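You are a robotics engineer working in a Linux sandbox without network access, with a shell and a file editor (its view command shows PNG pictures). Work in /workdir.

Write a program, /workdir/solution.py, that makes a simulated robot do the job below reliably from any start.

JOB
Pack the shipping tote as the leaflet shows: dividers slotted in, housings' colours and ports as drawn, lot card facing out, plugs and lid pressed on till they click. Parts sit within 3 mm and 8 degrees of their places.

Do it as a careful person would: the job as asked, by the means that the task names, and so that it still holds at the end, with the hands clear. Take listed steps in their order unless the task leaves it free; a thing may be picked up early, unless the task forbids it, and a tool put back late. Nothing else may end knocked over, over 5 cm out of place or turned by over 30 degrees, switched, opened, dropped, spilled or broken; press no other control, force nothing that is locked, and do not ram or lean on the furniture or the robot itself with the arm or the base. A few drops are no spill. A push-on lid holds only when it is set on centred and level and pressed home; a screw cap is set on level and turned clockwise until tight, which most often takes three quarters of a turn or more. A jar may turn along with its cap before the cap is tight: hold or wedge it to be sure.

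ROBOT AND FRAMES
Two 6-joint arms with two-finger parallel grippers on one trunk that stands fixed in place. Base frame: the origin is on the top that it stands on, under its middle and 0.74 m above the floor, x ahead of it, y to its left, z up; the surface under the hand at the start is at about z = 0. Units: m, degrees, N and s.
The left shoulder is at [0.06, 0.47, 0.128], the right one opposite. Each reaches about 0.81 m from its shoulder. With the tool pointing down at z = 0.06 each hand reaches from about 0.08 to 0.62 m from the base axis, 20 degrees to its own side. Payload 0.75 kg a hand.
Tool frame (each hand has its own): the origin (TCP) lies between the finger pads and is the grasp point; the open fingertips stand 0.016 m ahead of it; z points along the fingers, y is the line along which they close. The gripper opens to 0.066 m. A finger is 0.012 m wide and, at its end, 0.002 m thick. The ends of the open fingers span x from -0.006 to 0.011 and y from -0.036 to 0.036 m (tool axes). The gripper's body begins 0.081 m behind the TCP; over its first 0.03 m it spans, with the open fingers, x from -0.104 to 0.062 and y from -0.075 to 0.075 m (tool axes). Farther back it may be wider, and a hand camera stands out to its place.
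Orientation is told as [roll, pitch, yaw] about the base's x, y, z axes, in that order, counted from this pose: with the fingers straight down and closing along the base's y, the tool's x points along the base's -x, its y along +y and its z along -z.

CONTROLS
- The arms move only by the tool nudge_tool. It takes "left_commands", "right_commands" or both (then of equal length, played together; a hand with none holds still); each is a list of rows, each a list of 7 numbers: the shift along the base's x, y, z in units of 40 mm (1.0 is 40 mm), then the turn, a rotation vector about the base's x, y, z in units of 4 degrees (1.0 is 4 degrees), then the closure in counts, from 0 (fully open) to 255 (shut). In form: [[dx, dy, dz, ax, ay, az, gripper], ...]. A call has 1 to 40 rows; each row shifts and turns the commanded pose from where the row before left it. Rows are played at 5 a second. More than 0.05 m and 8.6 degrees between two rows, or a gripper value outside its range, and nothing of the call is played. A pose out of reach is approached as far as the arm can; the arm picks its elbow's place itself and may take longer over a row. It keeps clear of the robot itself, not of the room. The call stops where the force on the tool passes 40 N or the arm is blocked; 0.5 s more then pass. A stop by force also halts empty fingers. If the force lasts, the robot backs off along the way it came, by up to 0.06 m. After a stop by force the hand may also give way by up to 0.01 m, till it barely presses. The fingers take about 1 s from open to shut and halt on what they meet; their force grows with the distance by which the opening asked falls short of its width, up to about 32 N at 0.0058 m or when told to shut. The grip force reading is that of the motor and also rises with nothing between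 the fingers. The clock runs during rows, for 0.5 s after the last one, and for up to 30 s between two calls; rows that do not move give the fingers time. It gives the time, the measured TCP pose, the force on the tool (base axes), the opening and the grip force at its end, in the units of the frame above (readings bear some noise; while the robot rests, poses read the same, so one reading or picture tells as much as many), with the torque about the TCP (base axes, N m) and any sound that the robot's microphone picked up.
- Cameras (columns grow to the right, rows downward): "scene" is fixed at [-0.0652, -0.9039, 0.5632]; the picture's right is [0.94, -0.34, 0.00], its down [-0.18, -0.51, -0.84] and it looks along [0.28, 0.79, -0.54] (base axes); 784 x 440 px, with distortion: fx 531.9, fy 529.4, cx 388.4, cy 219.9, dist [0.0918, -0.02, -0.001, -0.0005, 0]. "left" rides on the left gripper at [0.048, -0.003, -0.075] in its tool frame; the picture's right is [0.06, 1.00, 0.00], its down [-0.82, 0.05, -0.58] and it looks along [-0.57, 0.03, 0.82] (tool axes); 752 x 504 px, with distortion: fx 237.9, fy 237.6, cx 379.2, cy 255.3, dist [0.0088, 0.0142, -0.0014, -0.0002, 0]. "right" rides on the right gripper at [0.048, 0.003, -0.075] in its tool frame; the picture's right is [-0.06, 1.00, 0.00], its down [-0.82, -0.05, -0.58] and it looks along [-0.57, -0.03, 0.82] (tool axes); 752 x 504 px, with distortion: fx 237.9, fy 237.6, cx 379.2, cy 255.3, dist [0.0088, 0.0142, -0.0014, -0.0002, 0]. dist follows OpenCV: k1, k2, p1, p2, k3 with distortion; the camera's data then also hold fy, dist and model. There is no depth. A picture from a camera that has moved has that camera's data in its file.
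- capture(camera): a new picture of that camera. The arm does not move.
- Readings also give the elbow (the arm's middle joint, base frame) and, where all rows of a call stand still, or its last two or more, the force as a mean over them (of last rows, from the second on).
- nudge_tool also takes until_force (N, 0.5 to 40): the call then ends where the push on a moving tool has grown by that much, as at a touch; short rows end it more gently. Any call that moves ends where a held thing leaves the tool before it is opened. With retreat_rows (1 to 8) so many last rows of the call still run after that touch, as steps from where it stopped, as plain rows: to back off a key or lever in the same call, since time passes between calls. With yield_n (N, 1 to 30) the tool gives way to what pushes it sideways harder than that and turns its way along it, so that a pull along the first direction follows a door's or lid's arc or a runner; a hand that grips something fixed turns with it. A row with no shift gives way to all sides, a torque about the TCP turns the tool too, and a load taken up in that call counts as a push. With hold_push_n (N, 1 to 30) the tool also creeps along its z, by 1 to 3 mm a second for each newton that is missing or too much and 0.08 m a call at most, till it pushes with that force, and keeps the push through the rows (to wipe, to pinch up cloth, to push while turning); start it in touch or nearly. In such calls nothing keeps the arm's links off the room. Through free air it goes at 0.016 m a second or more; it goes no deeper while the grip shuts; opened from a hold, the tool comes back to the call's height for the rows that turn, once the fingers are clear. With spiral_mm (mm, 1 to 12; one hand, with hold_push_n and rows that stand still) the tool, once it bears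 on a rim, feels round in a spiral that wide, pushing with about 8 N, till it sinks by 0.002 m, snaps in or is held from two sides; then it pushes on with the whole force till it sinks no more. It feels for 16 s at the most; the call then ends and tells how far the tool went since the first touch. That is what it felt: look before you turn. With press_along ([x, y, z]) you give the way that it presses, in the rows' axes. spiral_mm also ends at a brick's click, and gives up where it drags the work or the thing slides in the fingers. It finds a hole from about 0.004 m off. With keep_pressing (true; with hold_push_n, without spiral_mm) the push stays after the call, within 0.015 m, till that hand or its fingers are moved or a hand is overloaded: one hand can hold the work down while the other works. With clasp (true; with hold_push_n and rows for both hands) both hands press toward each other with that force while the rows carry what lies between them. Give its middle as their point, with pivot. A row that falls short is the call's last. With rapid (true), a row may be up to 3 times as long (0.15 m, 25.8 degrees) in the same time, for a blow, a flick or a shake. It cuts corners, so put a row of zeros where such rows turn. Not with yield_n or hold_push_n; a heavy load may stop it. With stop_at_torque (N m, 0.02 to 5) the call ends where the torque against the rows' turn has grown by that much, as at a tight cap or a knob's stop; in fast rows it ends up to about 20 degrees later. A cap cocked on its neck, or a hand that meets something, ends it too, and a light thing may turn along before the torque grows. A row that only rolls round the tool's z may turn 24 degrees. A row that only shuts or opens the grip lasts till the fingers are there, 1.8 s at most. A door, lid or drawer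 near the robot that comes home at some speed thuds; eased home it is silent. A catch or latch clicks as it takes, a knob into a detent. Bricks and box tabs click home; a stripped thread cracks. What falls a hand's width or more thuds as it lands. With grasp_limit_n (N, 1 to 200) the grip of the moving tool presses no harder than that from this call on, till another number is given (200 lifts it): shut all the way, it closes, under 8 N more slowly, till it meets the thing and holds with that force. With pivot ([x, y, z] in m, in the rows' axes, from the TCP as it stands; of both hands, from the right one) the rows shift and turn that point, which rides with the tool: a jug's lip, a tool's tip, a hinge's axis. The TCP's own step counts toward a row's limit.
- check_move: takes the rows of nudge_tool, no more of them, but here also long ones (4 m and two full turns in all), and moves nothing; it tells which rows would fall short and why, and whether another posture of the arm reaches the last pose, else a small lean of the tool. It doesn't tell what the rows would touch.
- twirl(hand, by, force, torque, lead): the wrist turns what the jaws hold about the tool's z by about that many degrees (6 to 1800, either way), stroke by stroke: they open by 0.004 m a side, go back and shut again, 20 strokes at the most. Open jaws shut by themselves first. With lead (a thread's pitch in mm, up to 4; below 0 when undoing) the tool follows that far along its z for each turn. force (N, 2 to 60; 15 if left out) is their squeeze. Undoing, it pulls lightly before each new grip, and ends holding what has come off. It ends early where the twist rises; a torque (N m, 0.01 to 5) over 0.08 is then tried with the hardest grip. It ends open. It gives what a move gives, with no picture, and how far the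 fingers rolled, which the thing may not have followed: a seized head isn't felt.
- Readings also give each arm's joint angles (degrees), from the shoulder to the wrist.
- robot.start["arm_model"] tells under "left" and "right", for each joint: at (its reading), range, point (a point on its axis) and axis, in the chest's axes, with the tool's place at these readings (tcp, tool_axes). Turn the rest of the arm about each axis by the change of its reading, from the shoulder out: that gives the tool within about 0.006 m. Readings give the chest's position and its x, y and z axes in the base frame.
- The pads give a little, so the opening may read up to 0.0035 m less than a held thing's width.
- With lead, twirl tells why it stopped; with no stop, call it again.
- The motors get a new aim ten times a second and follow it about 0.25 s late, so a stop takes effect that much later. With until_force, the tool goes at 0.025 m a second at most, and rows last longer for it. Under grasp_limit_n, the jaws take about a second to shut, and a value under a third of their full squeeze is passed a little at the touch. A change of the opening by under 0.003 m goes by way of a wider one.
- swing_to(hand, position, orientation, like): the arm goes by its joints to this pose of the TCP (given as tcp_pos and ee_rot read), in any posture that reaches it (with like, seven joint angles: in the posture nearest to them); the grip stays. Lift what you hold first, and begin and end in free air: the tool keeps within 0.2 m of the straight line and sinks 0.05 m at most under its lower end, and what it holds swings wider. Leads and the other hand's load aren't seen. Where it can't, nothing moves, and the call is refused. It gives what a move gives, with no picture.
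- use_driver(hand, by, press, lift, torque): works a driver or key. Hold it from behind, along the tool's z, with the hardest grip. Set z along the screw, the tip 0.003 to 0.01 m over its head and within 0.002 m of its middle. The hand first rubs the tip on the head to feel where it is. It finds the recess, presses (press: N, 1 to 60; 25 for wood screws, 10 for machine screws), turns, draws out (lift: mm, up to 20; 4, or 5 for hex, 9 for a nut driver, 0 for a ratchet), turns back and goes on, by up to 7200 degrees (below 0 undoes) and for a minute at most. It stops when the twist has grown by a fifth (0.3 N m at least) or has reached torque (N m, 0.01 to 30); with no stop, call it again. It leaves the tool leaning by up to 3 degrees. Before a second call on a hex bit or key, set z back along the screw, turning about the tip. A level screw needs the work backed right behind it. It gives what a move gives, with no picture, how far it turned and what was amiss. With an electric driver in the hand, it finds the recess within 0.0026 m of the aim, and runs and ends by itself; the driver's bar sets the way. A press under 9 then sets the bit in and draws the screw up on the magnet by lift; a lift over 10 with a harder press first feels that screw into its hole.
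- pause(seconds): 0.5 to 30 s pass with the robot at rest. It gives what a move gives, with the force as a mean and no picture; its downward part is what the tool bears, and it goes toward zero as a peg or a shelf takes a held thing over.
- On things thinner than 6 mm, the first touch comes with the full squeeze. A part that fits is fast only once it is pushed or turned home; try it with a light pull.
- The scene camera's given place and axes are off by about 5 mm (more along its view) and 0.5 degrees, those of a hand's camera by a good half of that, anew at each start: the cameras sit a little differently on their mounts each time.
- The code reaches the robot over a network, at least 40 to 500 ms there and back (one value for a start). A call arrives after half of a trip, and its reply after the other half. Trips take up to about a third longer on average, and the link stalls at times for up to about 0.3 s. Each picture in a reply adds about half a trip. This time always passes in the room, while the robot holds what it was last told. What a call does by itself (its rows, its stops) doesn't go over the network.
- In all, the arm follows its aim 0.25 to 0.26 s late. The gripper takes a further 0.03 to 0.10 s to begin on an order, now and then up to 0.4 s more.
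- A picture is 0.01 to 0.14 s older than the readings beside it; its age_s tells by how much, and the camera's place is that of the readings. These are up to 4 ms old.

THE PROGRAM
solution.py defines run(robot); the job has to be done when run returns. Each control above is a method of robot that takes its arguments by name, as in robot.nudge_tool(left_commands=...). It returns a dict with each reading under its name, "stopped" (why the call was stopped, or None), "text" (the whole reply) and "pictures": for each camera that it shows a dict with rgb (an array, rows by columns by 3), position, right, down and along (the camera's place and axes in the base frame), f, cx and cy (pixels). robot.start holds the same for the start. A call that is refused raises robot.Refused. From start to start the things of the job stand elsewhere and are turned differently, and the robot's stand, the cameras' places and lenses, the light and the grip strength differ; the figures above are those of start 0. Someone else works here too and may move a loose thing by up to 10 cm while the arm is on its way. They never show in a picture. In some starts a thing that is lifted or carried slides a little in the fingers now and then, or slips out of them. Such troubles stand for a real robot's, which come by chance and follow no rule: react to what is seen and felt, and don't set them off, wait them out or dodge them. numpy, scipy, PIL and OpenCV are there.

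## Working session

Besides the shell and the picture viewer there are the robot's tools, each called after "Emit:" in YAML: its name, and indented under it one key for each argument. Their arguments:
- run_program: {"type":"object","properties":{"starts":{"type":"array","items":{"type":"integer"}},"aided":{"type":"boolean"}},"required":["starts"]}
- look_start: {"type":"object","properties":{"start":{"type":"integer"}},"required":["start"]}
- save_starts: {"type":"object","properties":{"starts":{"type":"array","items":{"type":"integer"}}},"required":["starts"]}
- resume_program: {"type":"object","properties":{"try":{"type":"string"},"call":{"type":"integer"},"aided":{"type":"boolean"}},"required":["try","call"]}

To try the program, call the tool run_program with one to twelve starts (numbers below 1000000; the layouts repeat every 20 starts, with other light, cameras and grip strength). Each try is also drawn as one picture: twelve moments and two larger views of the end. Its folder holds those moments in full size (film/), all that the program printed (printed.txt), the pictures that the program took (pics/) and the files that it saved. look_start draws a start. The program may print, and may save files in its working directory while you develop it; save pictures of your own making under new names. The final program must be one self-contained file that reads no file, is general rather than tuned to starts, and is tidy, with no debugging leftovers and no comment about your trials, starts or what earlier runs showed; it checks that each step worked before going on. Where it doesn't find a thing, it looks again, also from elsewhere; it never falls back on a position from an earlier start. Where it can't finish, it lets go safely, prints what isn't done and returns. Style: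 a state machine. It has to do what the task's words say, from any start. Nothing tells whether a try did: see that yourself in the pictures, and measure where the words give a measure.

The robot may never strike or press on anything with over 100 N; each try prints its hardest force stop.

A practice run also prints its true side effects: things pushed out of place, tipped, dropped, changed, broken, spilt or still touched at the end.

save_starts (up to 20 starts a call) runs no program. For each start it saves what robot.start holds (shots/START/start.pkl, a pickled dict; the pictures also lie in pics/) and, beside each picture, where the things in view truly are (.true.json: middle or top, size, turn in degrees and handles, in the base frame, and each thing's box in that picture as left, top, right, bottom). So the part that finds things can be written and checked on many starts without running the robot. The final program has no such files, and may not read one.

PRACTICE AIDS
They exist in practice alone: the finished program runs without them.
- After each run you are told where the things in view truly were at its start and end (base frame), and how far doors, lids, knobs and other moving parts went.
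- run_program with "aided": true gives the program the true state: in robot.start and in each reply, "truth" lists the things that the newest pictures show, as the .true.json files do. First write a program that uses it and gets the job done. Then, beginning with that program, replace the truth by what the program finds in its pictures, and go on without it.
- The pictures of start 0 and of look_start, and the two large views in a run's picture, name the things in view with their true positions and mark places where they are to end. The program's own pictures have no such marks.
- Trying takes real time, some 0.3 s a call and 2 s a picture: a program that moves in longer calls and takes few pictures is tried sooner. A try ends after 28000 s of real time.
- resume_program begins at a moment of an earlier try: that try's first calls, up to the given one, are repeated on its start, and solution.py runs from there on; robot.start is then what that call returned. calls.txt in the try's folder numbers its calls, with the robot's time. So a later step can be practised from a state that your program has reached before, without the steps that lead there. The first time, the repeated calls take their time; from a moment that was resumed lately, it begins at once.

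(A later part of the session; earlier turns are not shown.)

View /workdir/v/m.png

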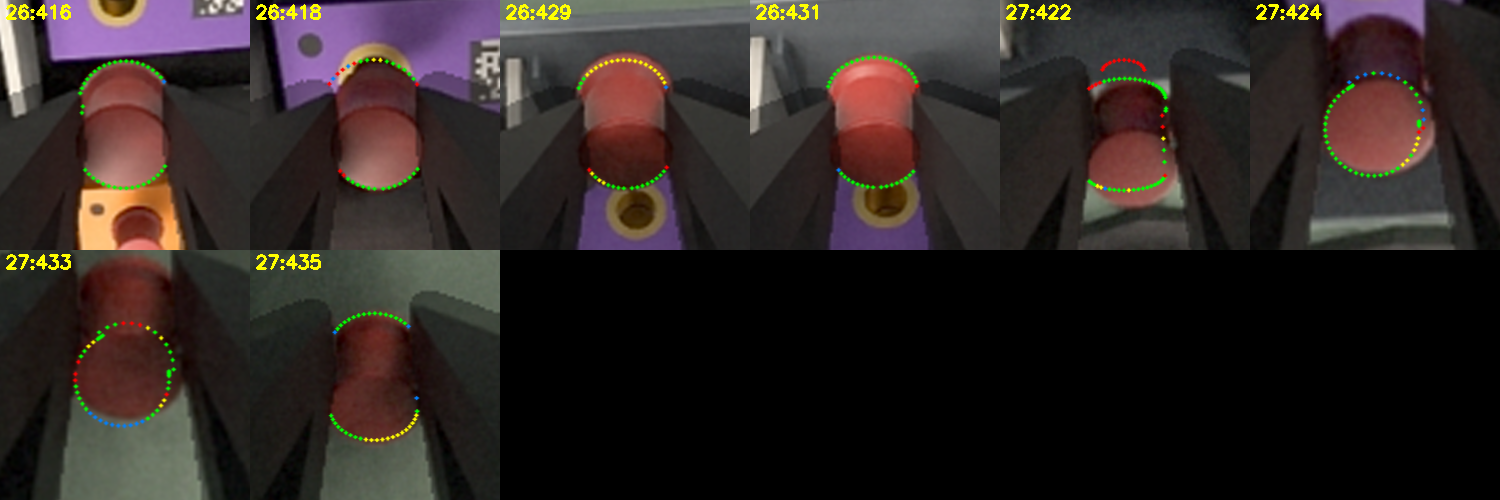

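```bash
cd /workdir && cat > calls <<'P'
#!/usr/bin/env python3
# calls run from to name: raw readings and the truth of the named thing nearest to the hand
import sys;sys.path.insert(0,'/workdir/dev')
from rp import *
L=recs(sys.argv[1]);P=None
for n in range(int(sys.argv[2]),int(sys.argv[3])+1):
    m,k,r=L[n]
    if m=='capture': continue
    h=[x for x in k if 'comm' in x][0];rows=len(k[h]);h=h.split('_')[0];p=np.array(r[h+'_tcp_pos'])
    T=[t for t in r.get('truth',[]) if sys.argv[4] in t['name']];t=min(T,key=lambda t:np.linalg.norm(t['centre']-p),default=None)
    print(n,h[0],rows,'%d,%d,%d'%tuple(p*1e3),'w%.1f g%.0f F%.0f'%(r[h+'_width']*1e3,r[h+'_grip_force'],r[h+'_wrist_force'][2]),t and '%d,%d,%d y%d t%d'%(*np.array(t['centre'])*1e3,t['yaw'],t['tilt']),(r['stopped'] or '')[11:100],*[l for l in r['text'].split('\n') if 'heard' in l])
P
chmod +x calls; ./calls 023_start24 175 182 valve; ./calls 023_start24 198 204 valve; ./calls 023_start24 289 297 valve; ./calls 023_start37 299 302 valve; ./calls 023_start37 319 325 valve;./calls 023_start37 463 466 valve
```

```text
175 r 3 345,-213,52 w43.9 g0 F2 346,-214,11 y104 t0 
176 r 3 346,-213,51 w43.9 g0 F1 346,-214,11 y104 t0 
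177 r 3 348,-213,50 w43.9 g0 F-0 346,-214,11 y104 t0 
178 r 5 348,-212,30 w43.9 g0 F1 346,-214,11 y104 t0 
179 r 3 346,-214,28 w43.9 g0 F0 346,-214,11 y104 t0 
180 r 2 346,-215,27 w27.4 g33 F4 344,-214,11 y104 t0 
181 r 6 347,-214,82 w27.4 g33 F-3 345,-213,66 y104 t0 
182 r 11 314,-21,138 w0.0 g22 F1 411,-109,11 y-166 t180 row 9 (right hand): the held thing left the tool; the commanded pose is now the measured  heard: thud
198 r 3 286,-236,49 w43.9 g0 F1 284,-229,11 y-70 t0 
199 r 3 286,-235,49 w43.9 g0 F-0 284,-229,11 y-70 t0 
200 r 5 288,-233,30 w43.9 g0 F-0 284,-229,11 y-70 t0 
201 r 3 286,-235,28 w43.9 g0 F-1 284,-229,11 y-70 t0 
202 r 2 285,-235,28 w27.0 g33 F4 283,-229,11 y-70 t0 
203 r 6 287,-234,85 w19.4 g0 F-2 208,-254,24 y-71 t84 
204 r 22 288,-231,83 w0.0 g17 F-1 329,-331,11 y-10 t0 row 2 (right hand): the held thing left the tool; the commanded pose is now the measured 
289 r 3 410,-112,49 w43.9 g0 F1 411,-109,11 y-166 t180 
290 r 5 410,-112,30 w43.9 g0 F0 411,-109,11 y-166 t180 
291 r 3 410,-112,28 w43.9 g0 F2 411,-109,11 y-166 t180 
292 r 2 410,-112,27 w27.4 g33 F3 411,-108,11 y-167 t180 
293 r 6 410,-111,78 w27.4 g34 F-2 411,-108,62 y-167 t180 
294 r 15 121,142,79 w27.4 g33 F-0 117,149,67 y-91 t180 
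296 r 7 132,141,35 w0.0 g22 F5 121,150,11 y-90 t180 
297 r 21 132,141,35 w0.0 g22 F2 121,150,11 y-90 t180 row 1 (right hand): the held thing left the tool; the commanded pose is now the measured 
299 l 5 82,-91,29 w44.0 g0 F-1 75,-101,11 y125 t0 
300 l 4 83,-91,36 w44.0 g0 F-2 75,-101,11 y125 t0 
301 l 2 84,-92,38 w27.2 g33 F-2 76,-101,13 y125 t0 
302 l 6 85,-94,100 w0.0 g26 F-1 140,-59,12 y124 t179 
319 l 5 145,-52,39 w44.0 g0 F1 140,-60,11 y125 t180 
320 l 3 145,-51,33 w44.0 g0 F0 140,-60,11 y125 t180 
321 l 3 146,-51,33 w44.0 g0 F-1 140,-60,11 y125 t180 
322 l 3 146,-51,33 w44.0 g0 F-1 140,-60,11 y125 t180 
323 l 2 146,-52,34 w27.6 g33 F0 140,-60,11 y125 t180 
324 l 6 146,-52,86 w27.6 g33 F-3 141,-61,64 y125 t180 
325 l 15 90,218,216 w0.0 g23 F-2 119,61,11 y125 t180 row 11 (left hand): the held thing left the tool; the commanded pose is now the measured  heard: thud
463 l 6 55,193,38 w66.0 g0 F1 45,200,14 y57 t90 
464 l 2 55,193,37 w59.6 g33 F4 45,201,14 y57 t90 
465 l 6 56,193,93 w59.6 g33 F-1 46,199,68 y57 t90 
466 l 32 50,195,87 w0.0 g25 F-1 46,201,11 y143 t0 row 32 (left hand): the held thing left the tool; the commanded pose is now the measured 
```

```bash
cd /workdir && wc -l src/*.py && cat src/50_arm.py
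```

```text
   158 src/10_geometry.py
   327 src/20_shapes.py
   293 src/30_vision.py
    85 src/40_calibration.py
   253 src/50_arm.py
   226 src/60_recognition.py
   179 src/70_scene.py
   329 src/80_planner.py
   158 src/85_surveyor.py
   334 src/88_handler.py
   218 src/90_packer.py
  2560 total

# ---------------------------------------------------------------------- arms

SHOULDERS = {"left": np.array([0.06, 0.47, 0.128]), "right": np.array([0.06, -0.47, 0.128])}
WIDEST = 0.066


class Trouble(Exception):
    """A move or a check went wrong, so the step has to be taken up anew."""


@dataclass(eq=False)
class Load(Thing):
    """A part in the hand: its pose in tool axes, that pose's covariance and the opening."""
    doubt: np.ndarray = None
    width: float = 0.0


def camera_pose(picture):
    return frame(np.c_[picture["right"], picture["down"], picture["along"]], picture["position"])


class Arm:
    """Moves one arm by its joints and makes up for their friction.

    A joint stays put until its command is PLAY ahead of it; its slack, from -1 to 1,
    tells how much of that play is taken up, and on which side.
    """
    LOW = np.array([-170, -100, 26, -150, 8, -172]) * DEG
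    HIGH = np.array([170, 68, 172, 150, 123, 172]) * DEG
    PLAY = np.array([0.15, 0.72, 0.27, 0.13, 0.15, 0.12]) * DEG
    STIFFNESS = np.array([43, 265, 227, 78, 37, 10])
    SAG = np.array([0, 0, 0.3, 0, 0, 0]) * DEG
    FRICTION = 1.7

    def __init__(self, robot, name, calibration):
        self.robot, self.name, self.calibration = robot, name, calibration
        self.shoulder = SHOULDERS[name]
        self.clicks = 0
        self.mishaps = []
        self._read(robot.start)
        self.aim = self.q - self.SAG
        self.asked_opening = WIDEST
        picture = robot.start["pictures"][name]
        self.given_mount = inverse(forward(self.shoulder, self.q)) @ camera_pose(picture)
        self.mount = self.given_mount
        self.held = None

    def _read(self, reply):
        angles = Rotation.from_euler("xyz", reply[f"{self.name}_ee_rot"], degrees=True)
        pose = frame(angles.as_matrix(), reply[f"{self.name}_tcp_pos"]) @ DOWNWARD
        self.q = backward(self.shoulder, pose)
        self.opening = reply[f"{self.name}_width"]
        self.force = np.array(reply[f"{self.name}_wrist_force"])
        self.clicks += any(sound in reply.get("text", "") for sound in ("click", "snap"))

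    @property
    def tool(self):
        return self.calibration.tool(self.name, self.q)

    @property
    def solids(self):
        tool = self.tool
        return [(tool, solid) for solid in HAND_SOLIDS + finger_solids(self.opening)]

    @property
    def slack(self):
        return np.clip((self.aim + self.SAG - self.q) / self.PLAY, -1, 1)

    @property
    def lost_load(self):
        return self.held is not None and self.opening < 0.45 * self.held.width

    @property
    def moment(self):
        """How hard the tool pushes down, as a torque at the shoulder."""
        return self.force[2] * length(self.tool[:2, 3] - self.shoulder[:2])

    @property
    def touches(self):
        return self.moment > self.FRICTION

    @property
    def burdened(self):
        return self.moment < -1.3 * self.FRICTION

    def posture(self, pose):
        return self.calibration.posture(self.name, pose)

    def mishaps_near(self, q):
        return sum(abs(q - posture).max() < 10 * DEG for posture in self.mishaps)

    def allows(self, q):
        return bool((q > self.LOW).all() and (q < self.HIGH).all()) and self.mishaps_near(q) < 2

    def _play(self, aims, **options):
        """Takes the command through these postures; tells why it stopped, if it did."""
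        closure = float(np.clip(255 * (1 - self.asked_opening / WIDEST), 0, 255))
        rows = []
        for aim in aims:
            step = difference(forward(self.shoulder, aim), forward(self.shoulder, self.aim))
            count = int(max(length(step[:3]) / 0.049, length(step[3:]) / (8.5 * DEG))) + 1
            rows += [np.r_[step[:3] / 0.04 / count, step[3:] / (4 * DEG) / count,
                           closure].tolist()] * count
            self.aim = aim
        for first in range(0, len(rows), 40):
            commands = {f"{self.name}_commands": rows[first:first + 40]}
            try:
                reply = self.robot.nudge_tool(**commands, **options)
            except self.robot.Refused as refusal:
                self.aim = self.q - self.SAG
                raise Trouble(f"the {self.name} arm refused a move: {refusal}") from refusal
            self._read(reply)
            stopped = reply["stopped"] or "out of reach" in reply["text"] and "it fell short"
            if stopped:
                self.aim = self.q - self.SAG
            if self.lost_load:
                raise Trouble(f"the {self.held.shape.name} slipped out of the fingers")
            if stopped:
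                return stopped
        return None

    def _paced(self, postures, speed):
        """A posture for each row along a way, slower at its ends."""
        way = np.vstack([self.q] + [np.linspace(a, b, 5)[1:]
                                    for a, b in zip([self.q] + postures, postures)])
        poses = [forward(self.shoulder, q) for q in way]
        steps = np.array([difference(b, a) for a, b in zip(poses, poses[1:])])
        rows = np.maximum(length(steps[:, :3]) * 5 / speed, length(steps[:, 3:]) / (7.5 * DEG))
        done = np.r_[0, np.cumsum(rows + 1e-9)]
        shares = np.cumsum([0.4] + [1] * int(done[-1] + 0.2) + [0.4])
        return np.array([np.interp(shares / shares[-1] * done[-1], done, joint)
                         for joint in way.T]).T

    def follow(self, postures, speed=0.2, relaxed=False):
        """Moves freely through postures, given as the joints are to read."""
        slack = np.where(relaxed, 0, self.slack)
        start, last, aims = self.q, self.q, []
        for q in self._paced(list(postures), speed):
            slack = np.clip(slack + (q - last) / (0.04 * DEG), -1, 1)
            aims.append(q - self.SAG + slack * self.PLAY)
            last = q
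        stopped = self._play(aims + aims[-1:])
        if stopped:
            self.mishaps.append(last)
            raise Trouble(f"the {self.name} arm was stopped: {stopped}")
        stuck = (self.q - start) * slack < 0.04 * DEG
        self.aim = self.q - self.SAG + np.where(stuck, self.slack, slack) * self.PLAY

    def line(self, start, goal):
        """Postures along the straight way between two poses."""
        step = difference(goal, start)
        shares = np.linspace(0, 1, int(length(step[:3]) / 0.02) + 2)[1:]
        return [np.clip(self.posture(shift(*step[:3] * s) @ turned_about(
            start, start[:3, 3], step[3:] * s)), self.LOW, self.HIGH) for s in shares]

    def move(self, goal, speed=0.1):
        self.follow(self.line(self.tool, goal), speed)

    def miss(self, goal, point):
        """How far a point of the tool has yet to go, and the tool to turn."""
        return difference(goal @ shift(*point), self.tool @ shift(*point))

    def _nudged(self, goal, point, height):
        """A posture that brings a point of the tool to its goal, if need be by a slight lean.

        The heavy joints move in jerks, so they stay as they are while the wrist can
        make up for them and the point is within that height of its goal.
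        """
        miss = self.miss(goal, point)
        wrist = self.miss(goal, (0, 0, -HAND))
        out = unit(self.tool[:2, 3] - self.shoulder[:2])
        stretch = abs(wrist[:2] @ out) > 3 * MM
        swing = abs(wrist[:2] @ (-out[1], out[0])) > 3 * MM
        free = np.array([swing, stretch or abs(miss[2]) > height, stretch, True, True, True])
        weights = np.array([1, 1, free[1], 0.01, 0.01, 0.2])
        rates = jacobian(self.shoulder, backward(self.shoulder, self.tool), point)[:, free]
        q = self.q.copy()
        q[free] += 0.75 * np.linalg.lstsq(weights[:, None] * rates, weights * miss, rcond=None)[0]
        return np.clip(np.where(abs(q - self.q) > 0.035 * DEG, q, self.q), self.LOW, self.HIGH)

    def settle(self, goal, point=(0, 0, 0), across=0.8 * MM, height=1.5 * MM, twist=DEG, tries=6):
        """Works a point of the tool to its goal, within these tolerances, or to a touch."""
        for _ in range(tries):
            miss = self.miss(goal, point)
            if self.touches and miss[2] < 0:
                return
            if (length(miss[:2]) < across and abs(miss[2]) < height and abs(miss[5]) < twist
                    and length(miss[3:5]) < 1.5 * DEG):
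                return
            self.follow([self._nudged(goal, point, height)], 0.025)

    def grip(self, opening):
        self.asked_opening = opening
        self._play([self.aim] * 2)

    def dipped(self, q, depth):
        """The posture that is so much lower by the shoulder joint alone."""
        return q - np.eye(6)[1] * depth / jacobian(self.shoulder, q)[2, 1]

    def undipped(self, goal, depth):
        """The pose from which a dip of this depth leads to a goal."""
        return self.calibration.tool(self.name, self.dipped(self.posture(goal), -depth))

    def dip(self, depth):
        """Goes down a little by one joint, so that the others' friction has no say."""
        self.follow([self.dipped(self.q, depth)], 0.02, relaxed=np.arange(6) != 1)

    def touch_down(self, depth):
        """Dips by up to this depth, and stays in light touch with what it meets."""
        floor = self.tool[2, 3] - depth
        for _ in range(6):
            if not self.touches and self.tool[2, 3] > floor + 0.5 * MM:
                self.dip(min(self.tool[2, 3] - floor, 2 * MM))
        if self.touches:
            self.ease(self.force[2] - 2)

    def roll_to(self, angle):
        """Turns the last joint alone to a reading."""
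        for _ in range(2):
            if abs(self.q[5] - angle) > 0.4 * DEG:
                self.follow([np.r_[self.q[:5], angle]])

    def push(self, newtons, point, depth):
        """Bears straight down with a point of the tool, on what may give way by a depth."""
        torques = -newtons * jacobian(self.shoulder, backward(self.shoulder, self.tool), point)[2]
        lead = torques / self.STIFFNESS + np.sign(torques) * self.PLAY * np.eye(6)[1]
        pushing = self.dipped(self.q, depth) - self.SAG + lead
        self._play([*np.linspace(self.aim, pushing, 7)[1:], pushing])
        self._play(np.linspace(self.aim, self.q - self.SAG, 4)[1:])

    def press(self, newtons, depth, **options):
        """Creeps down, for long enough to go so deep, until the tool pushes with this force."""
        rows = 6 + int(max(depth, 0) / 0.0024)
        self._play([self.aim] * rows, hold_push_n=newtons, press_along=[0, 0, -1], **options)
        self.aim = self.q - self.SAG
        self.ease(max(self.force[2] - 2, 0))

    def wipe(self, step, newtons):
        """Goes level by a step, in short rows, while it pushes down with this force."""
        goal = self.tool[:3, 3] + step
        for _ in range(2):
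            rest, start = (goal - self.tool[:3, 3]) * (1, 1, 0), forward(self.shoulder, self.aim)
            shares = np.r_[0, 0, np.linspace(0, 1, int(length(rest) / 0.004) + 2)]
            self._play([backward(self.shoulder, shift(*rest * share) @ start) for share in shares],
                       hold_push_n=newtons, press_along=[0, 0, -1])

    def ease(self, newtons):
        """Takes back the lead of the command that a push has left."""
        rest = self.aim
        self.aim = rest - newtons * jacobian(self.shoulder, self.q)[2] / self.STIFFNESS
        self._play([rest])
```

```bash
cd /workdir && cat src/80_planner.py
```

```text
# ------------------------------------------------------------------ planning

HOVER = 0.055
AWKWARD, DEAD_END = 8.0, 30.0

# An arm keeps these points of its hand at least so far from the axis of its own foot.
HAND_CORE = np.array([(0, 40, -94), (0, -40, -94), (0, 0, -196), (0, 0, -20)]) * MM
FOOT_ZONE = 0.135


def viewpoint(subject, azimuth, elevation, distance):
    """The tool pose that puts a subject in the part of the picture above the fingers."""
    return (shift(*subject) @ turn_z(azimuth) @ turn_y(elevation - 90 * DEG) @ shift(z=distance)
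            @ turn_y(11 * DEG) @ DOWNWARD @ shift(-0.048, 0, 0.075))


def bearing(arm, point):
    return np.arctan2(point[1] - arm.shoulder[1], point[0] - arm.shoulder[0])


@dataclass
class Leg:
    """One pick and place: the arm, the tool's pose on the part, and the part's two poses.

    It ends in the tote if it is final, in the other hand if it has a taker, else on the table.
    One that slides drags the part under the fingertips instead of lifting it.
    """
    arm: Arm
    shape: Shape
    grip: Grip
    grasp: np.ndarray
    cost: float
    source: np.ndarray
    target: np.ndarray = None
    final: bool = True
    taker: "Leg" = None
    slides: bool = False

    @property
    def wants_only_a_push(self):
        return (self.final and self.shape in (PLUG, LID) and self.source[2, 2] > 0.98
                and length((self.target - self.source)[:3, 3] * (2, 2, 1)) < 7 * MM)


def grasps(shape, pace):
    """The ways to hold a shape, as a grip and the tool's pose in the shape's frame."""
    for grip, spin, tilt in product(shape.grips, (0, np.pi), np.arange(-180, 180, pace) * DEG):
        if not (spin and shape.twins > 1 and grip.frame[2, 2] > 0.9):
            yield grip, (grip.frame @ turn_z(spin) @ turn_y(tilt) @ DOWNWARD
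                         @ shift(*grip.depth * UP - FINGERTIP))


def apart(one, other):
    """Whether two hands can hold a part in these ways at the same time."""
    between = inverse(one.grasp) @ other.grasp
    if not -0.51 < between[2, 2] < 0.51:
        return False
    for pose, a, b in ((between, one, other), (inverse(between), other, one)):
        body, fingers = apply(pose, HAND_POINTS), apply(pose, finger_points(b.grip.width + 0.016))
        solids = [(np.eye(4), solid) for solid in HAND_SOLIDS + finger_solids(a.grip.width)]
        if clearance(fingers, solids) < 5 * MM or clearance(body, solids) < 0.02:
            return False
    return True


def cheapest(legs):
    return min(filter(None, legs), key=lambda leg: leg.cost, default=None)


class Planner:
    """Chooses grasps and ways on which the hands keep clear, and takes the arms along them."""

    def __init__(self, scene):
        self.scene = scene

    @staticmethod
    def home(arm):
        return arm.posture(standing(0.3, arm.shoulder[1] * 0.92, 0, 0.2) @ DOWNWARD)

    def room(self, arm, postures, solids):
        """How near the hand and its load come to anything, at each of these postures."""
        points = [HAND_POINTS, finger_points(arm.asked_opening)[::3]]
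        if arm.held:
            points.append(apply(arm.held.pose, arm.held.shape.body.skeleton()))
        tools = [self.scene.calibration.tool(arm.name, q) for q in postures]
        swept = np.array([apply(tool, np.vstack(points)) for tool in tools])
        room = swept[..., 2].min(1)
        for pose, solid in solids:
            room = np.minimum(room, solid.distance(apply(inverse(pose), swept)).min(1))
        return room

    def _surroundings(self, arm):
        other = self.scene.other(arm)
        held = other.held.within(other.tool).solids if other.held else []
        return self.scene.obstacles() + [(other.tool, solid) for solid in HAND_SOLIDS] + held

    def route(self, arm, goal):
        """Postures by which an arm gets to another without a touch; None if there are none."""
        solids = self._surroundings(arm)
        drawn_in = [np.r_[q[0], self.home(arm)[1:5], q[5]] for q in (arm.q, goal)]
        high = [np.clip(arm.posture(raised(self.scene.calibration.tool(arm.name, q), 0.05)),
                        arm.LOW, arm.HIGH) for q in (arm.q, goal)]
        ends = self.room(arm, [arm.q, goal], solids).min()
        best, best_room = None, min(ends - 2 * MM, 6 * MM)
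        for via in ([], high, drawn_in[:1], drawn_in[1:], drawn_in, [high[0], *drawn_in, high[1]]):
            way = [arm.q, *via, goal]
            steps = [np.linspace(a, b, int(abs((b - a) * (3, 3, 2, 1, 1, 1)).max() / 0.15) + 2)
                     for a, b in zip(way, way[1:])]
            room = self.room(arm, np.vstack(steps), solids).min()
            if room > min(ends - 2 * MM, 0.02):
                return way[1:]
            if room > best_room:
                best, best_room = way[1:], room
        return best

    def freer_roll(self, arm, angle):
        """The last joint's reading after a turn by this angle, to the side with more room."""
        postures = [arm.q + side * angle * np.eye(6)[5] for side in (1, -1)]
        near = nearby(self._surroundings(arm), arm.tool[:3, 3], 0.3)
        return max(postures, key=lambda q: (arm.allows(q), clearance(
            apply(self.scene.calibration.tool(arm.name, q), HAND_POINTS), near)))[5]

    def withdraw(self, arm):
        """Lifts a hand that is down among the things."""
        if self.room(arm, [arm.q], self.scene.obstacles())[0] < 8 * MM:
            arm.move(raised(arm.tool, HOVER), 0.08)

    def park(self, arm):
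        home = self.home(arm)
        if abs(arm.q - home)[:5].max() > 8 * DEG:
            arm.follow(self.route(arm, home) or [home])

    def travel(self, arm, pose, alone=True):
        """Takes a hand to a pose, with the other one out of the way; tells if it could."""
        goal, other = arm.posture(pose), self.scene.other(arm)
        if not arm.allows(goal):
            return False
        if alone and other.tool[1, 3] * np.sign(other.shoulder[1]) < 0.36:
            self.park(other)
        if arm.held is None:
            arm.asked_opening = WIDEST
        route = self.route(arm, goal)
        if route:
            arm.follow(route)
        return bool(route)

    def view_from(self, arm, poses, alone=True, room=0.02):
        """Takes a hand to the first of these poses that is free."""
        solids = self.scene.obstacles() if alone else self._surroundings(arm)
        return any(arm.allows(arm.posture(pose))
                   and self.room(arm, [arm.posture(pose)], solids)[0] > room
                   and self.travel(arm, pose, alone) for pose in poses)

    def effort(self, arm, pose, width, near):
        """How awkward a tool pose and the way down to it are; infinite if impossible."""
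        wrist = pose[:3, 3] - HAND * pose[:3, 2] - arm.shoulder
        if pose[2, 2] > -np.cos(62 * DEG) or length(wrist) > UPPER_ARM + FOREARM + 0.02:
            return np.inf
        body, fingers = apply(pose, HAND_POINTS), apply(pose, finger_points(width))
        if body[:, 2].min() < 6 * MM or fingers[:, 2].min() < -MM:
            return np.inf
        low, high = arm.posture(pose), arm.posture(raised(pose, HOVER + 0.01))
        if not (arm.allows(low) and arm.allows(high) and abs(low[5]) < 166 * DEG):
            return np.inf
        body_room = min(clearance(np.vstack([body, body + HOVER * UP]), near), body[:, 2].min())
        finger_room = clearance(fingers, near)
        foot_room = length((apply(pose, HAND_CORE) - arm.shoulder)[:, :2]).min() - FOOT_ZONE
        if body_room < 6 * MM or finger_room < -1.5 * MM or foot_room < 0:
            return np.inf
        lean = np.arccos(np.clip(-pose[2, 2], -1, 1))
        return ((lean / (25 * DEG)) ** 2 + (max(55 * DEG - high[2], 0) / (20 * DEG)) ** 2
                + 0.3 * (low[5] / np.pi) ** 2 + max(1 - body_room / 0.025, 0) * 3
                + max(1 - finger_room / 0.005, 0) * 2 + max(1 - finger_room / MM, 0) * 6
                + max(1 - foot_room / 0.025, 0) * 6 + 4 * arm.mishaps_near(low))

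    def picks(self, part, pace=15, near=None):
        """Legs, as yet without a target, for all ways to take a part; the easiest first."""
        if near is None:
            near = nearby(self.scene.obstacles(but=part), part.middle, 0.22)
        legs = [cheapest(Leg(arm, part.shape, grip, grasp,
                             grip.cost + self.effort(arm, pose @ grasp, grip.width, near), pose)
                         for pose in part.shape.alike(part.pose))
                for arm, (grip, grasp) in product(self.scene.arms, grasps(part.shape, pace))]
        return sorted((leg for leg in legs if leg.cost < np.inf), key=lambda leg: leg.cost)

    def onto(self, part, picks, target, bound=np.inf):
        """The easiest of these picks that can end at a pose; None if none is under the bound."""
        near, best = nearby(self.scene.obstacles(but=part), target[:3, 3], 0.22), None
        for leg, pose in product(picks, part.shape.alike(target)):
            if leg.cost < bound:
                cost = leg.cost + self.effort(leg.arm, pose @ leg.grasp, leg.grip.width, near)
                if cost < bound:
                    best, bound = replace(leg, cost=cost, target=pose), cost
        return best

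    def free_places(self, part):
        """Places on the table with room for a part, those that both arms reach best first."""
        grid = np.array(list(product(np.arange(0.05, 0.55, 0.01), np.arange(-0.5, 0.5, 0.01),
                                     [0.012])))
        room = np.min([solid.distance(apply(inverse(pose), grid))
                       for pose, solid in self.scene.obstacles(but=part)], axis=0)
        room -= length(part.shape.body.half[:2])
        stretch = np.max([length((grid - arm.shoulder)[:, :2]) for arm in self.scene.arms], 0)
        wanted = 0.035 if part.upright else 0.14
        cost = np.where(room > 0.016, stretch + 3 * np.maximum(wanted - room, 0), np.inf)
        while cost.min() < np.inf:
            best = grid[np.argmin(cost)]
            yield standing(*best[:2])
            cost[length(grid - best) < 0.05] = np.inf

    @staticmethod
    def lays(shape, place, quarters):
        """A shape's poses on a place, so many quarter turns from upright."""
        turns = [motion(np.r_[0, 0, 0, shape.axle] * quarters * sense * np.pi / 2)
                 for sense in (1, -1)[:1 + (quarters == 1)]]
        yaws = np.arange(0, 359 / (1 if quarters else shape.twins), 30) * DEG
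        return [shape.resting(place @ turn_z(yaw), turn) for turn in turns for yaw in yaws]

    def relay(self, part, picks, target):
        """A leg that stands a part on the table, where it is best picked for its place."""
        finishes, best = self.picks(Thing(part.shape, target)), None
        for place in islice(self.free_places(part), 8):
            for halfway in self.lays(part.shape, place, 0):
                bound = best.cost if best else np.inf
                first = self.onto(part, picks, halfway, bound)
                second = first and self.onto(part, finishes, halfway, bound - first.cost)
                if first:
                    cost = first.cost + (second.cost if second else DEAD_END)
                    best = cheapest([best, replace(first, cost=cost, final=False)])
        return best

    def roll(self, part, picks):
        """A leg that lays a fallen part a quarter nearer to upright, or where that can be done."""
        quarters = max(round(np.arccos(np.clip(part.pose[2, 2], -1, 1)) / (np.pi / 2)), 1)
        for level, place in product(range(1, quarters + 1), islice(self.free_places(part), 6)):
            legs = [self.onto(part, picks, pose) for pose in self.lays(part.shape, place, level)]
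            for leg in sorted(filter(None, legs), key=lambda leg: leg.cost):
                near = nearby(self.scene.obstacles(but=part), place[:3, 3], 0.22)
                later = self.picks(Thing(part.shape, leg.target), 5, near)
                if any(self.onto(part, later, pose)
                       for pose in self.lays(part.shape, place, level - 1)):
                    return replace(leg, final=False)
        return None

    def meeting(self, giver, taker):
        """The giver's leg to where both hands hold the part at ease; None if there is none."""
        a, b = giver.grasp, taker.grasp
        up = -unit(a[:3, 2] + b[:3, 2])
        left = unit(b[:3, 2] - a[:3, 2]) * np.sign(giver.arm.shoulder[1])
        held = frame([np.cross(left, up), left, up]) @ shift(*-(a[:3, 3] + b[:3, 3]) / 2)
        height = 0.075 - Thing(giver.shape, held).corners[:, 2].min()
        legs, tote = [], Thing(TOTE, self.scene.tote)
        for x, y in product((0.17, 0.27), (-0.12, 0.0, 0.12)):
            near = nearby(self.scene.obstacles(), np.array([x, y, height]), 0.22)
            for yaw in (0, 25 * DEG, -25 * DEG):
                part = Thing(giver.shape, standing(x, y, yaw, height) @ held)
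                if clearance(apply(part.pose, part.shape.body.skeleton()), near) > 0.015:
                    cost = sum(leg.cost + self.effort(leg.arm, part.pose @ leg.grasp, 0.03, near)
                               for leg in (giver, taker))
                    cost += 2 * (tote.distance((x, y, 0)) < 0.03)
                    legs.append(replace(giver, cost=cost, target=part.pose, final=False,
                                        taker=taker))
        return cheapest(leg for leg in legs if leg.cost < np.inf)

    def pass_on(self, part, picks, target):
        """A leg that gives a part to the other hand, to be packed or given back in a new grasp."""
        def variants(legs):
            return [replace(leg, grasp=turn @ leg.grasp)
                    for leg in legs for turn in part.shape.alike(np.eye(4))]

        def pairs(givers, takers):
            return ((a, b) for a, b in sorted(product(givers, takers),
                                              key=lambda pair: pair[0].cost + pair[1].cost)
                    if a.arm is not b.arm and apart(a, b))

        def meetings(givers, takers):
            return filter(None, (self.meeting(*pair) for pair in islice(pairs(givers, takers), 40)))

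        finishes = variants(self.picks(Thing(part.shape, target)))
        leg = cheapest(islice(meetings(picks, finishes), 8))
        if leg:
            return leg
        helpers = variants(Leg(arm, part.shape, grip, grasp, 100 * grip.width, part.pose)
                           for arm in self.scene.arms for grip, grasp in grasps(part.shape, 45))
        return next((leg for giver, helper in pairs(picks, helpers)
                     if any(meetings([helper], finishes))
                     and (leg := self.meeting(giver, helper))), None)

    def drag(self, part, target):
        """A leg that slides a part to where it can be taken; None if there is none."""
        shape, near = part.shape, nearby(self.scene.obstacles(but=part), part.middle, 0.28)
        along = part.pose[:3, np.argmax(shape.body.half)]
        top = shape.body.crossing(shape.body.middle, part.pose[2, :3], 0)[1]
        on_top = standing(*part.middle[:2], np.arctan2(along[0], -along[1]), part.middle[2] + top)
        grip = Grip(inverse(part.pose) @ on_top, min(shape.body.half.max() - 0.008, 0.04), 0.0)
        presses = self.picks(Thing(replace(shape, grips=[grip], twins=1), part.pose), 15, near)
        skin = apply(part.pose, shape.body.skeleton(0.006)) + 2 * MM * UP
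        for far, way in product((0.012, 0.025, 0.04, 0.06), compass(16)):
            step = far * (on_top[:3, :3] @ way)
            swept = np.vstack([skin + share * step for share in (0.3, 0.6, 1)])
            if clearance(swept, near) < min(clearance(skin, near), 0) - 0.5 * MM:
                continue
            moved, beyond = part.within(shift(*step)), shift(*1.25 * step) @ part.pose
            leg = next((leg for leg in presses
                        if self.effort(leg.arm, beyond @ leg.grasp, grip.width, near) < np.inf), None)
            if leg and self.plan(part, self.picks(moved, 15, near), target):
                return replace(leg, target=beyond, slides=True)
        return None

    def put_aside(self, part, hold):
        """A leg that lays a held part on the table, turned as it is."""
        places = islice(self.free_places(part), 20)
        turn = frame(hold.arm.held.within(hold.arm.tool).pose[:3, :3])
        legs = (self.onto(part, [hold], raised(part.shape.resting(place @ turn_z(yaw), turn), drop))
                for drop, place, yaw in product((0, 0.02), places, np.arange(4) * 90 * DEG))
        return next((replace(leg, final=False) for leg in legs if leg), None)

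    def plan(self, part, picks, target):
        """The next leg of a part's way to its place; None if there is none."""
        direct = self.onto(part, picks, target)
        if direct and direct.cost < AWKWARD or not picks:
            return direct
        if part.shape.axle is None:
            return direct or self.pass_on(part, picks, target)
        relay = self.relay(part, picks, target)
        if relay and not (direct and part.upright and direct.cost < relay.cost + 3):
            return relay
        return direct or self.roll(part, picks)
```

```bash
cd /workdir && cat src/88_handler.py
```

```text
# ------------------------------------------------------------------ handling

@dataclass(eq=False)
class Place:
    """A part's pose in the tote, how far above that it first may touch, and its push.

    A divider passes the rim turned by its skew, which gives both its ends room. A housing
    goes in with a lean away from the wall, which gives the finger room; it is a plug's carrier.
    """
    shape: Shape
    pose: np.ndarray
    entry: float
    push: float
    clicks: bool = False
    skew: float = 0.0
    lean: float = 0.0
    carrier: "Place" = None

    def target(self, tote):
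        return tote @ self.pose @ turn_x(self.lean)


PURPLE_ROW, ORANGE_ROW = (
    [Place(shape, shift(x, side * 0.033, 0.004), 0.005, 3, lean=side * 2.5 * DEG)
     for x in (-0.076, 0.0, 0.076)] for shape, side in ((PURPLE_HOUSING, 1), (ORANGE_HOUSING, -1)))
STEPS = (
    [Place(LONG_DIVIDER, shift(z=0.009), 0.032, 6, skew=14 * DEG)],
    [Place(SHORT_DIVIDER, standing(x, 0, 90 * DEG, 0.009), 0.032, 6, skew=22 * DEG)
     for x in (-0.038, 0.038)],
    PURPLE_ROW,
    ORANGE_ROW,
    [Place(PLUG, carrier.pose @ shift(PORT_X, 0, 0.016), 0.006, 13, clicks=True, carrier=carrier)
     for carrier in PURPLE_ROW + ORANGE_ROW],
    [Place(CARD, shift(0, -0.0802, 0.008), 0.012, 4)],
    [Place(LID, shift(z=0.043), 0.007, 22, clicks=True)],
)


def squared(pose, grip):
    """A part's pose in tool axes, once the pads have centred and squared it."""
    between = pose @ grip.frame
    axis = between[:3, 1] * np.sign(between[1, 1])
    return shift(y=-between[1, 3]) @ turned_about(pose, between[:3, 3], np.cross(axis, (0, 1, 0)))


def nearest_alike(shape, pose, wanted):
    return min(shape.alike(pose), key=lambda alike: length(difference(alike, wanted)[3:]))


class Handler:
    """Picks parts up, carries them and sets them in, measuring before each touch."""

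    def __init__(self, scene, planner):
        self.scene, self.planner = scene, planner

    def measure(self, arm, view, part, mm):
        """Fits a loose part anew; tells if it is still there, and turned as it was."""
        settled = part.corners[:, 2].min() < 3 * MM and abs(part.pose[2, :3]).max() > 0.995
        lean = 0.3 if settled else 3
        doubt = (on_table(part.pose, mm, mm, 0.5 if settled or part.upright else 1.5, lean)
                 + self.scene.calibration.doubt(arm.name, arm.q, part.pose))
        screens = [solid for solid in self.scene.obstacles(but=part)
                   if nearby([solid], part.middle, 0.1)]
        fit = best_match(view, part, doubt, screens)
        shown = contrast(view, Thing(part.shape, fit.pose))
        if fit.good() and (shown is None or shown > (0.08 if part.shape.twins == 1 else -0.08)):
            part.pose = fit.pose
            return True
        self.scene.forget(part)
        self.scene.notice(view)
        self.scene.leads.append(([part.shape], part.middle))
        return False

    def measure_held(self, arm, viewer, view):
        """Fits a held part, which may have slid in the fingers; tells if it fits."""
        held, into = arm.held.within(arm.tool), adjoint(inverse(arm.held.pose) @ shift(*FINGERTIP))
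        doubt = arm.held.doubt + into @ spread(0.15, 0.2) @ into.T
        if viewer is not arm:
            doubt = doubt + spread(0.6, 0.3)
        edge_on = held.shape.colour & WHITE and abs(apply(inverse(held.pose), view.eye)[1]) < 0.02
        unseen = np.array([1, 0, 1, 0, 1, 0]) * (0.99 if edge_on else 0)
        screens = self.scene.tote_solids() + self.scene.screens(viewer, loads=False)
        fit = match(view, held, doubt * np.outer(1 - unseen, 1 - unseen), screens, search=False)
        if not (fit.good(0.9) or edge_on):
            slid = doubt + into @ spread((6, 0.3, 4), (0.5, 10, 0.5)) @ into.T
            other = best_match(view, held, slid, screens)
            fit = other if other.share + other.weakest > fit.share + fit.weakest + 0.25 else fit
        if fit.good():
            arm.held.pose = inverse(arm.tool) @ fit.pose
            arm.held.doubt = fit.covariance + doubt * np.outer(unseen, unseen)
        return fit.good()

    def measure_packed(self, view, thing, mm=1.0, degrees=1.5):
        """Fits a part in the tote anew; tells if it fits."""
        screens = [] if thing.shape is LID else self.scene.tote_solids(but=thing)
        others = [arm.held.within(arm.tool) for arm in self.scene.arms if arm.held]
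        others += filter(self.scene.in_tote, self.scene.loose)
        screens += [solid for other in others for solid in other.solids]
        fit = best_match(view, thing.within(self.scene.tote), spread(mm, degrees), screens)
        if fit.good():
            thing.pose = inverse(self.scene.tote) @ fit.pose
        return fit.good()

    def opening(self, pose, width, part=None):
        """As wide as there is room for at a pose, up to 8 mm on either side of a part."""
        near = nearby(self.scene.obstacles(but=part), pose[:3, 3], 0.15)
        room = clearance(apply(pose, finger_points(width)), near)
        return min(width + 2 * np.clip(room, 3 * MM, 8 * MM), WIDEST)

    def take(self, arm, part, grip):
        """Shuts the fingers on a part; tells if they hold it."""
        in_hand = squared(inverse(arm.tool) @ part.pose, grip)
        opened = arm.asked_opening
        arm.grip(0)
        if not max(grip.width - 0.004, grip.width / 4) < arm.opening < grip.width + 0.002:
            arm.mishaps.append(arm.q)
            arm.grip(opened)
            return False
        into = adjoint(inverse(in_hand) @ shift(*FINGERTIP))
        doubt = into @ spread((1 + part.shape.body.half[0] * 10, 0.5, 0.7), (1, 1.5, 1)) @ into.T
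        arm.held = Load(part.shape, in_hand, doubt=doubt, width=arm.opening)
        return True

    def hover(self, arm, pose, height=HOVER):
        if not self.planner.travel(arm, raised(pose, height)):
            arm.mishaps.append(arm.posture(pose))
            raise Trouble(f"there is no way for the {arm.name} hand")

    def reach(self, part, leg):
        """Takes the fingers down to a part, looking twice on the way; tells if it is there."""
        arm = leg.arm
        part.pose = leg.source
        self.hover(arm, part.pose @ leg.grasp)
        if not self.measure(arm, self.scene.look(arm), part, 3):
            return False
        if length(difference(part.pose, leg.source)[:3]) > 0.012:
            return False
        arm.asked_opening = (leg.grip.width if leg.slides
                             else self.opening(part.pose @ leg.grasp, leg.grip.width, part))
        arm.move(raised(part.pose @ leg.grasp, 0.024))
        if not self.measure(arm, self.scene.look(arm), part, 1):
            return False
        goal = part.pose @ leg.grasp
        arm.settle(raised(goal, 0.02), across=1.2 * MM, height=6 * MM, tries=3)
        arm.move(goal, 0.04)
        arm.settle(goal, across=1.5 * MM, height=MM, tries=3)
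        arm.touch_down(4 * MM if leg.slides or np.ptp(part.corners[:, 2]) < 6 * MM else 0)
        return True

    def pick(self, part, leg):
        """Grips a part and lifts it; tells if it has it."""
        if not (self.reach(part, leg) and self.take(leg.arm, part, leg.grip)):
            return False
        self.scene.forget(part)
        if not leg.wants_only_a_push:
            leg.arm.move(raised(leg.arm.tool, HOVER), 0.08)
        return True

    def drag(self, part, leg):
        if self.reach(part, leg):
            leg.arm.wipe(leg.target[:3, 3] - leg.source[:3, 3], 2.5)
            part.pose = leg.arm.tool @ inverse(leg.grasp)
            self.scene.calibration.tote_touched()

    def hand_over(self, leg):
        """Holds a part out, and has the other hand take it."""
        giver, taker, grasp = leg.arm, leg.taker.arm, leg.taker.grasp

        def goal(back):
            return giver.tool @ giver.held.pose @ grasp @ shift(z=-back)

        if not self.planner.travel(giver, leg.target @ leg.grasp):
            raise Trouble("there is no way to the other hand")
        self.measure_held(giver, giver, self.scene.look(giver))
        if not self.planner.travel(taker, goal(0.06), alone=False):
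            raise Trouble("the other hand cannot get at the part")
        giver.held.doubt = giver.held.doubt + spread(2, 0.7)
        taker.asked_opening = leg.taker.grip.width + 0.016
        for back in (0.03, 0.0):
            if not self.measure_held(giver, taker, self.scene.look(taker)):
                giver.grip(0)
            taker.move(goal(back), 0.04)
            taker.settle(goal(back), across=1.2 * MM, height=1.2 * MM, tries=4)
        if not self.take(taker, giver.held.within(giver.tool), leg.taker.grip):
            taker.move(goal(0.06))
            raise Trouble("the other hand did not get hold of the part")
        giver.held = None
        giver.grip(giver.opening + 0.016)
        giver.move(giver.tool @ shift(z=-0.06))

    def observe(self, arm, target):
        """Brings the other hand to where it sees a held part from the side; tells if it could."""
        viewer, subject = self.scene.other(arm), np.r_[target[:2, 3], 0.075]
        azimuths = bearing(viewer, subject) + np.array([0, 20, -20, 40, -40, 60, -60]) * DEG
        poses = [viewpoint(subject, azimuth, elevation * DEG, distance)
                 for elevation, distance in ((35, 0.25), (35, 0.3), (25, 0.35))
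                 for azimuth in azimuths if abs(np.sin(azimuth - heading(target))) > 0.5]
        return self.planner.view_from(viewer, poses, alone=False, room=0.03)

    def sight(self, arm, viewers, place):
        """Measures the tote and the held part in the same pictures; tells if the tote is seen."""
        seen = []
        for viewer in viewers:
            view = self.scene.look(viewer)
            hidden = viewer is arm and place.shape is LID
            seen.append((len(viewers) == 1 if hidden else self.scene.follow_tote(viewer, view),
                         self.measure_held(arm, viewer, view)))
            if place.carrier:
                self.measure_packed(view, self.scene.filled[place.carrier],
                                    (0.7, 0.7, 0.2), (0.3, 0.3, 1))
        tote_seen, part_seen = np.any(seen, axis=0)
        if not part_seen:
            arm.grip(0)
        return tote_seen

    def goal(self, leg, place):
        """The tool's pose when the held part is seated."""
        target = place.target(self.scene.tote)
        if place.carrier:
            housing = self.scene.filled[place.carrier].within(self.scene.tote)
            target[:2, 3] = apply(housing.pose, (PORT_X, 0, 0.022))[:2]
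        target = nearest_alike(place.shape, target, leg.target)
        if length(difference(target, leg.target)[:3]) > 0.02:
            raise Trouble("the tote has moved")
        return target @ inverse(leg.arm.held.pose)

    def insert(self, leg, place):
        """Lines the held part up over its place, seats it and lets go."""
        arm, viewers = leg.arm, [leg.arm]
        if leg.wants_only_a_push:
            if self.snap(arm, place, 2 * MM, feel=True):
                return self.release(arm)
            arm.move(raised(arm.tool, HOVER), 0.08)
        self.hover(arm, self.goal(leg, place), HOVER + 0.01)
        if place.shape.colour & (WHITE | BLUE) and self.observe(arm, leg.target):
            viewers.insert(0, self.scene.other(arm))
        for attempt in range(4):
            if not self.sight(arm, viewers, place):
                arm.mishaps.append(arm.q)
                raise Trouble("the tote is not where it was")
            lift = place.entry + (0.016 if place.skew else 0.007)
            arm.move(raised(self.goal(leg, place), lift), 0.06)
            if self.sight(arm, viewers, place) or attempt:
                if place.skew:
                    self.pass_rim(arm, raised(self.goal(leg, place), place.entry), place.skew)
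                    self.sight(arm, viewers, place)
                if self.seat(arm, self.goal(leg, place), place, feel=attempt > 1):
                    return self.release(arm)
            arm.move(raised(self.goal(leg, place), HOVER), 0.06)
        raise Trouble(f"the {place.shape.name} does not go in")

    def pass_rim(self, arm, goal, skew):
        """Takes a divider, turned aside, down between the walls to just above a pose."""
        foot = arm.held.pose[:3, 3]
        self.scene.calibration.tote_touched()
        arm.settle(arm.undipped(raised(goal, 0.007), 0.007), foot, 1.2 * MM, 2.5 * MM)
        straight = arm.q[5]
        arm.roll_to(self.planner.freer_roll(arm, skew))
        for aim in (5.5, 7, 7):
            height = -arm.miss(goal, foot)[2]
            if height > 7.5 * MM:
                arm.dip(max(height - aim * MM, MM))
        arm.roll_to(straight)

    def seat(self, arm, goal, place, feel):
        """Dips the part into its place, feeling round if asked to; tells if it is home."""
        foot, clicks = arm.held.pose[:3, 3], arm.clicks

        def height():
            return -arm.miss(goal, foot)[2]

        def home():
            return height() < 0.4 * place.entry

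        def entered():
            return height() < place.entry - 2.5 * MM

        def blocked():
            return arm.touches if place.skew or place.clicks else arm.force[2] > 6

        self.scene.calibration.tote_touched()
        arm.settle(arm.undipped(raised(goal, place.entry), 3.5 * MM), foot, twist=0.5 * DEG)
        for _ in range(3):
            if not (entered() or blocked()):
                arm.dip(min(height() - place.entry + 3.5 * MM, 6 * MM))
        if place.clicks:
            return arm.clicks > clicks or self.snap(arm, place, height(), feel)
        if place.lean and (entered() or not blocked()):
            arm.push(place.push, foot, height())
        elif entered() and not (place.skew and blocked()):
            arm.press(place.push, height())
        if feel and not (place.skew or home()):
            arm.press(6, height(), spiral_mm=3)
        return home()

    @staticmethod
    def snap(arm, place, depth, feel):
        """Pushes a part down, if need be harder or feeling round; tells if it clicked."""
        clicks = arm.clicks
        for newtons in (place.push, place.push + 8):
            if arm.clicks == clicks:
                arm.push(newtons, arm.held.pose[:3, 3], depth)
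        if feel and arm.clicks == clicks:
            arm.press(place.push + 2, depth, spiral_mm=3)
        return arm.clicks > clicks

    def unburden(self, arm):
        """Lowers and lets go of a part that has brought the tote up with it."""
        for _ in range(12):
            if arm.moment < 0.5 * arm.FRICTION:
                arm.dip(6 * MM)
        self.release(arm)

    def release(self, arm):
        arm.held = None
        arm.grip(self.opening(arm.tool, arm.opening))
        arm.move(raised(arm.tool, HOVER), 0.08)

    def set_down(self, leg):
        """Stands the held part on the table, if its place there is still free."""
        arm = leg.arm
        self.hover(arm, leg.target @ inverse(arm.held.pose))
        self.measure_held(arm, arm, self.scene.look(arm))
        goal, foot = leg.target @ inverse(arm.held.pose), arm.held.pose[:3, 3]
        arm.move(raised(goal, 0.005), 0.06)
        for _ in range(4):
            height = -arm.miss(goal, foot)[2]
            if height > 0.7 * MM:
                arm.dip(height)
        part = arm.held.within(arm.tool)
        self.release(arm)
        self.scene.remember(part)
```

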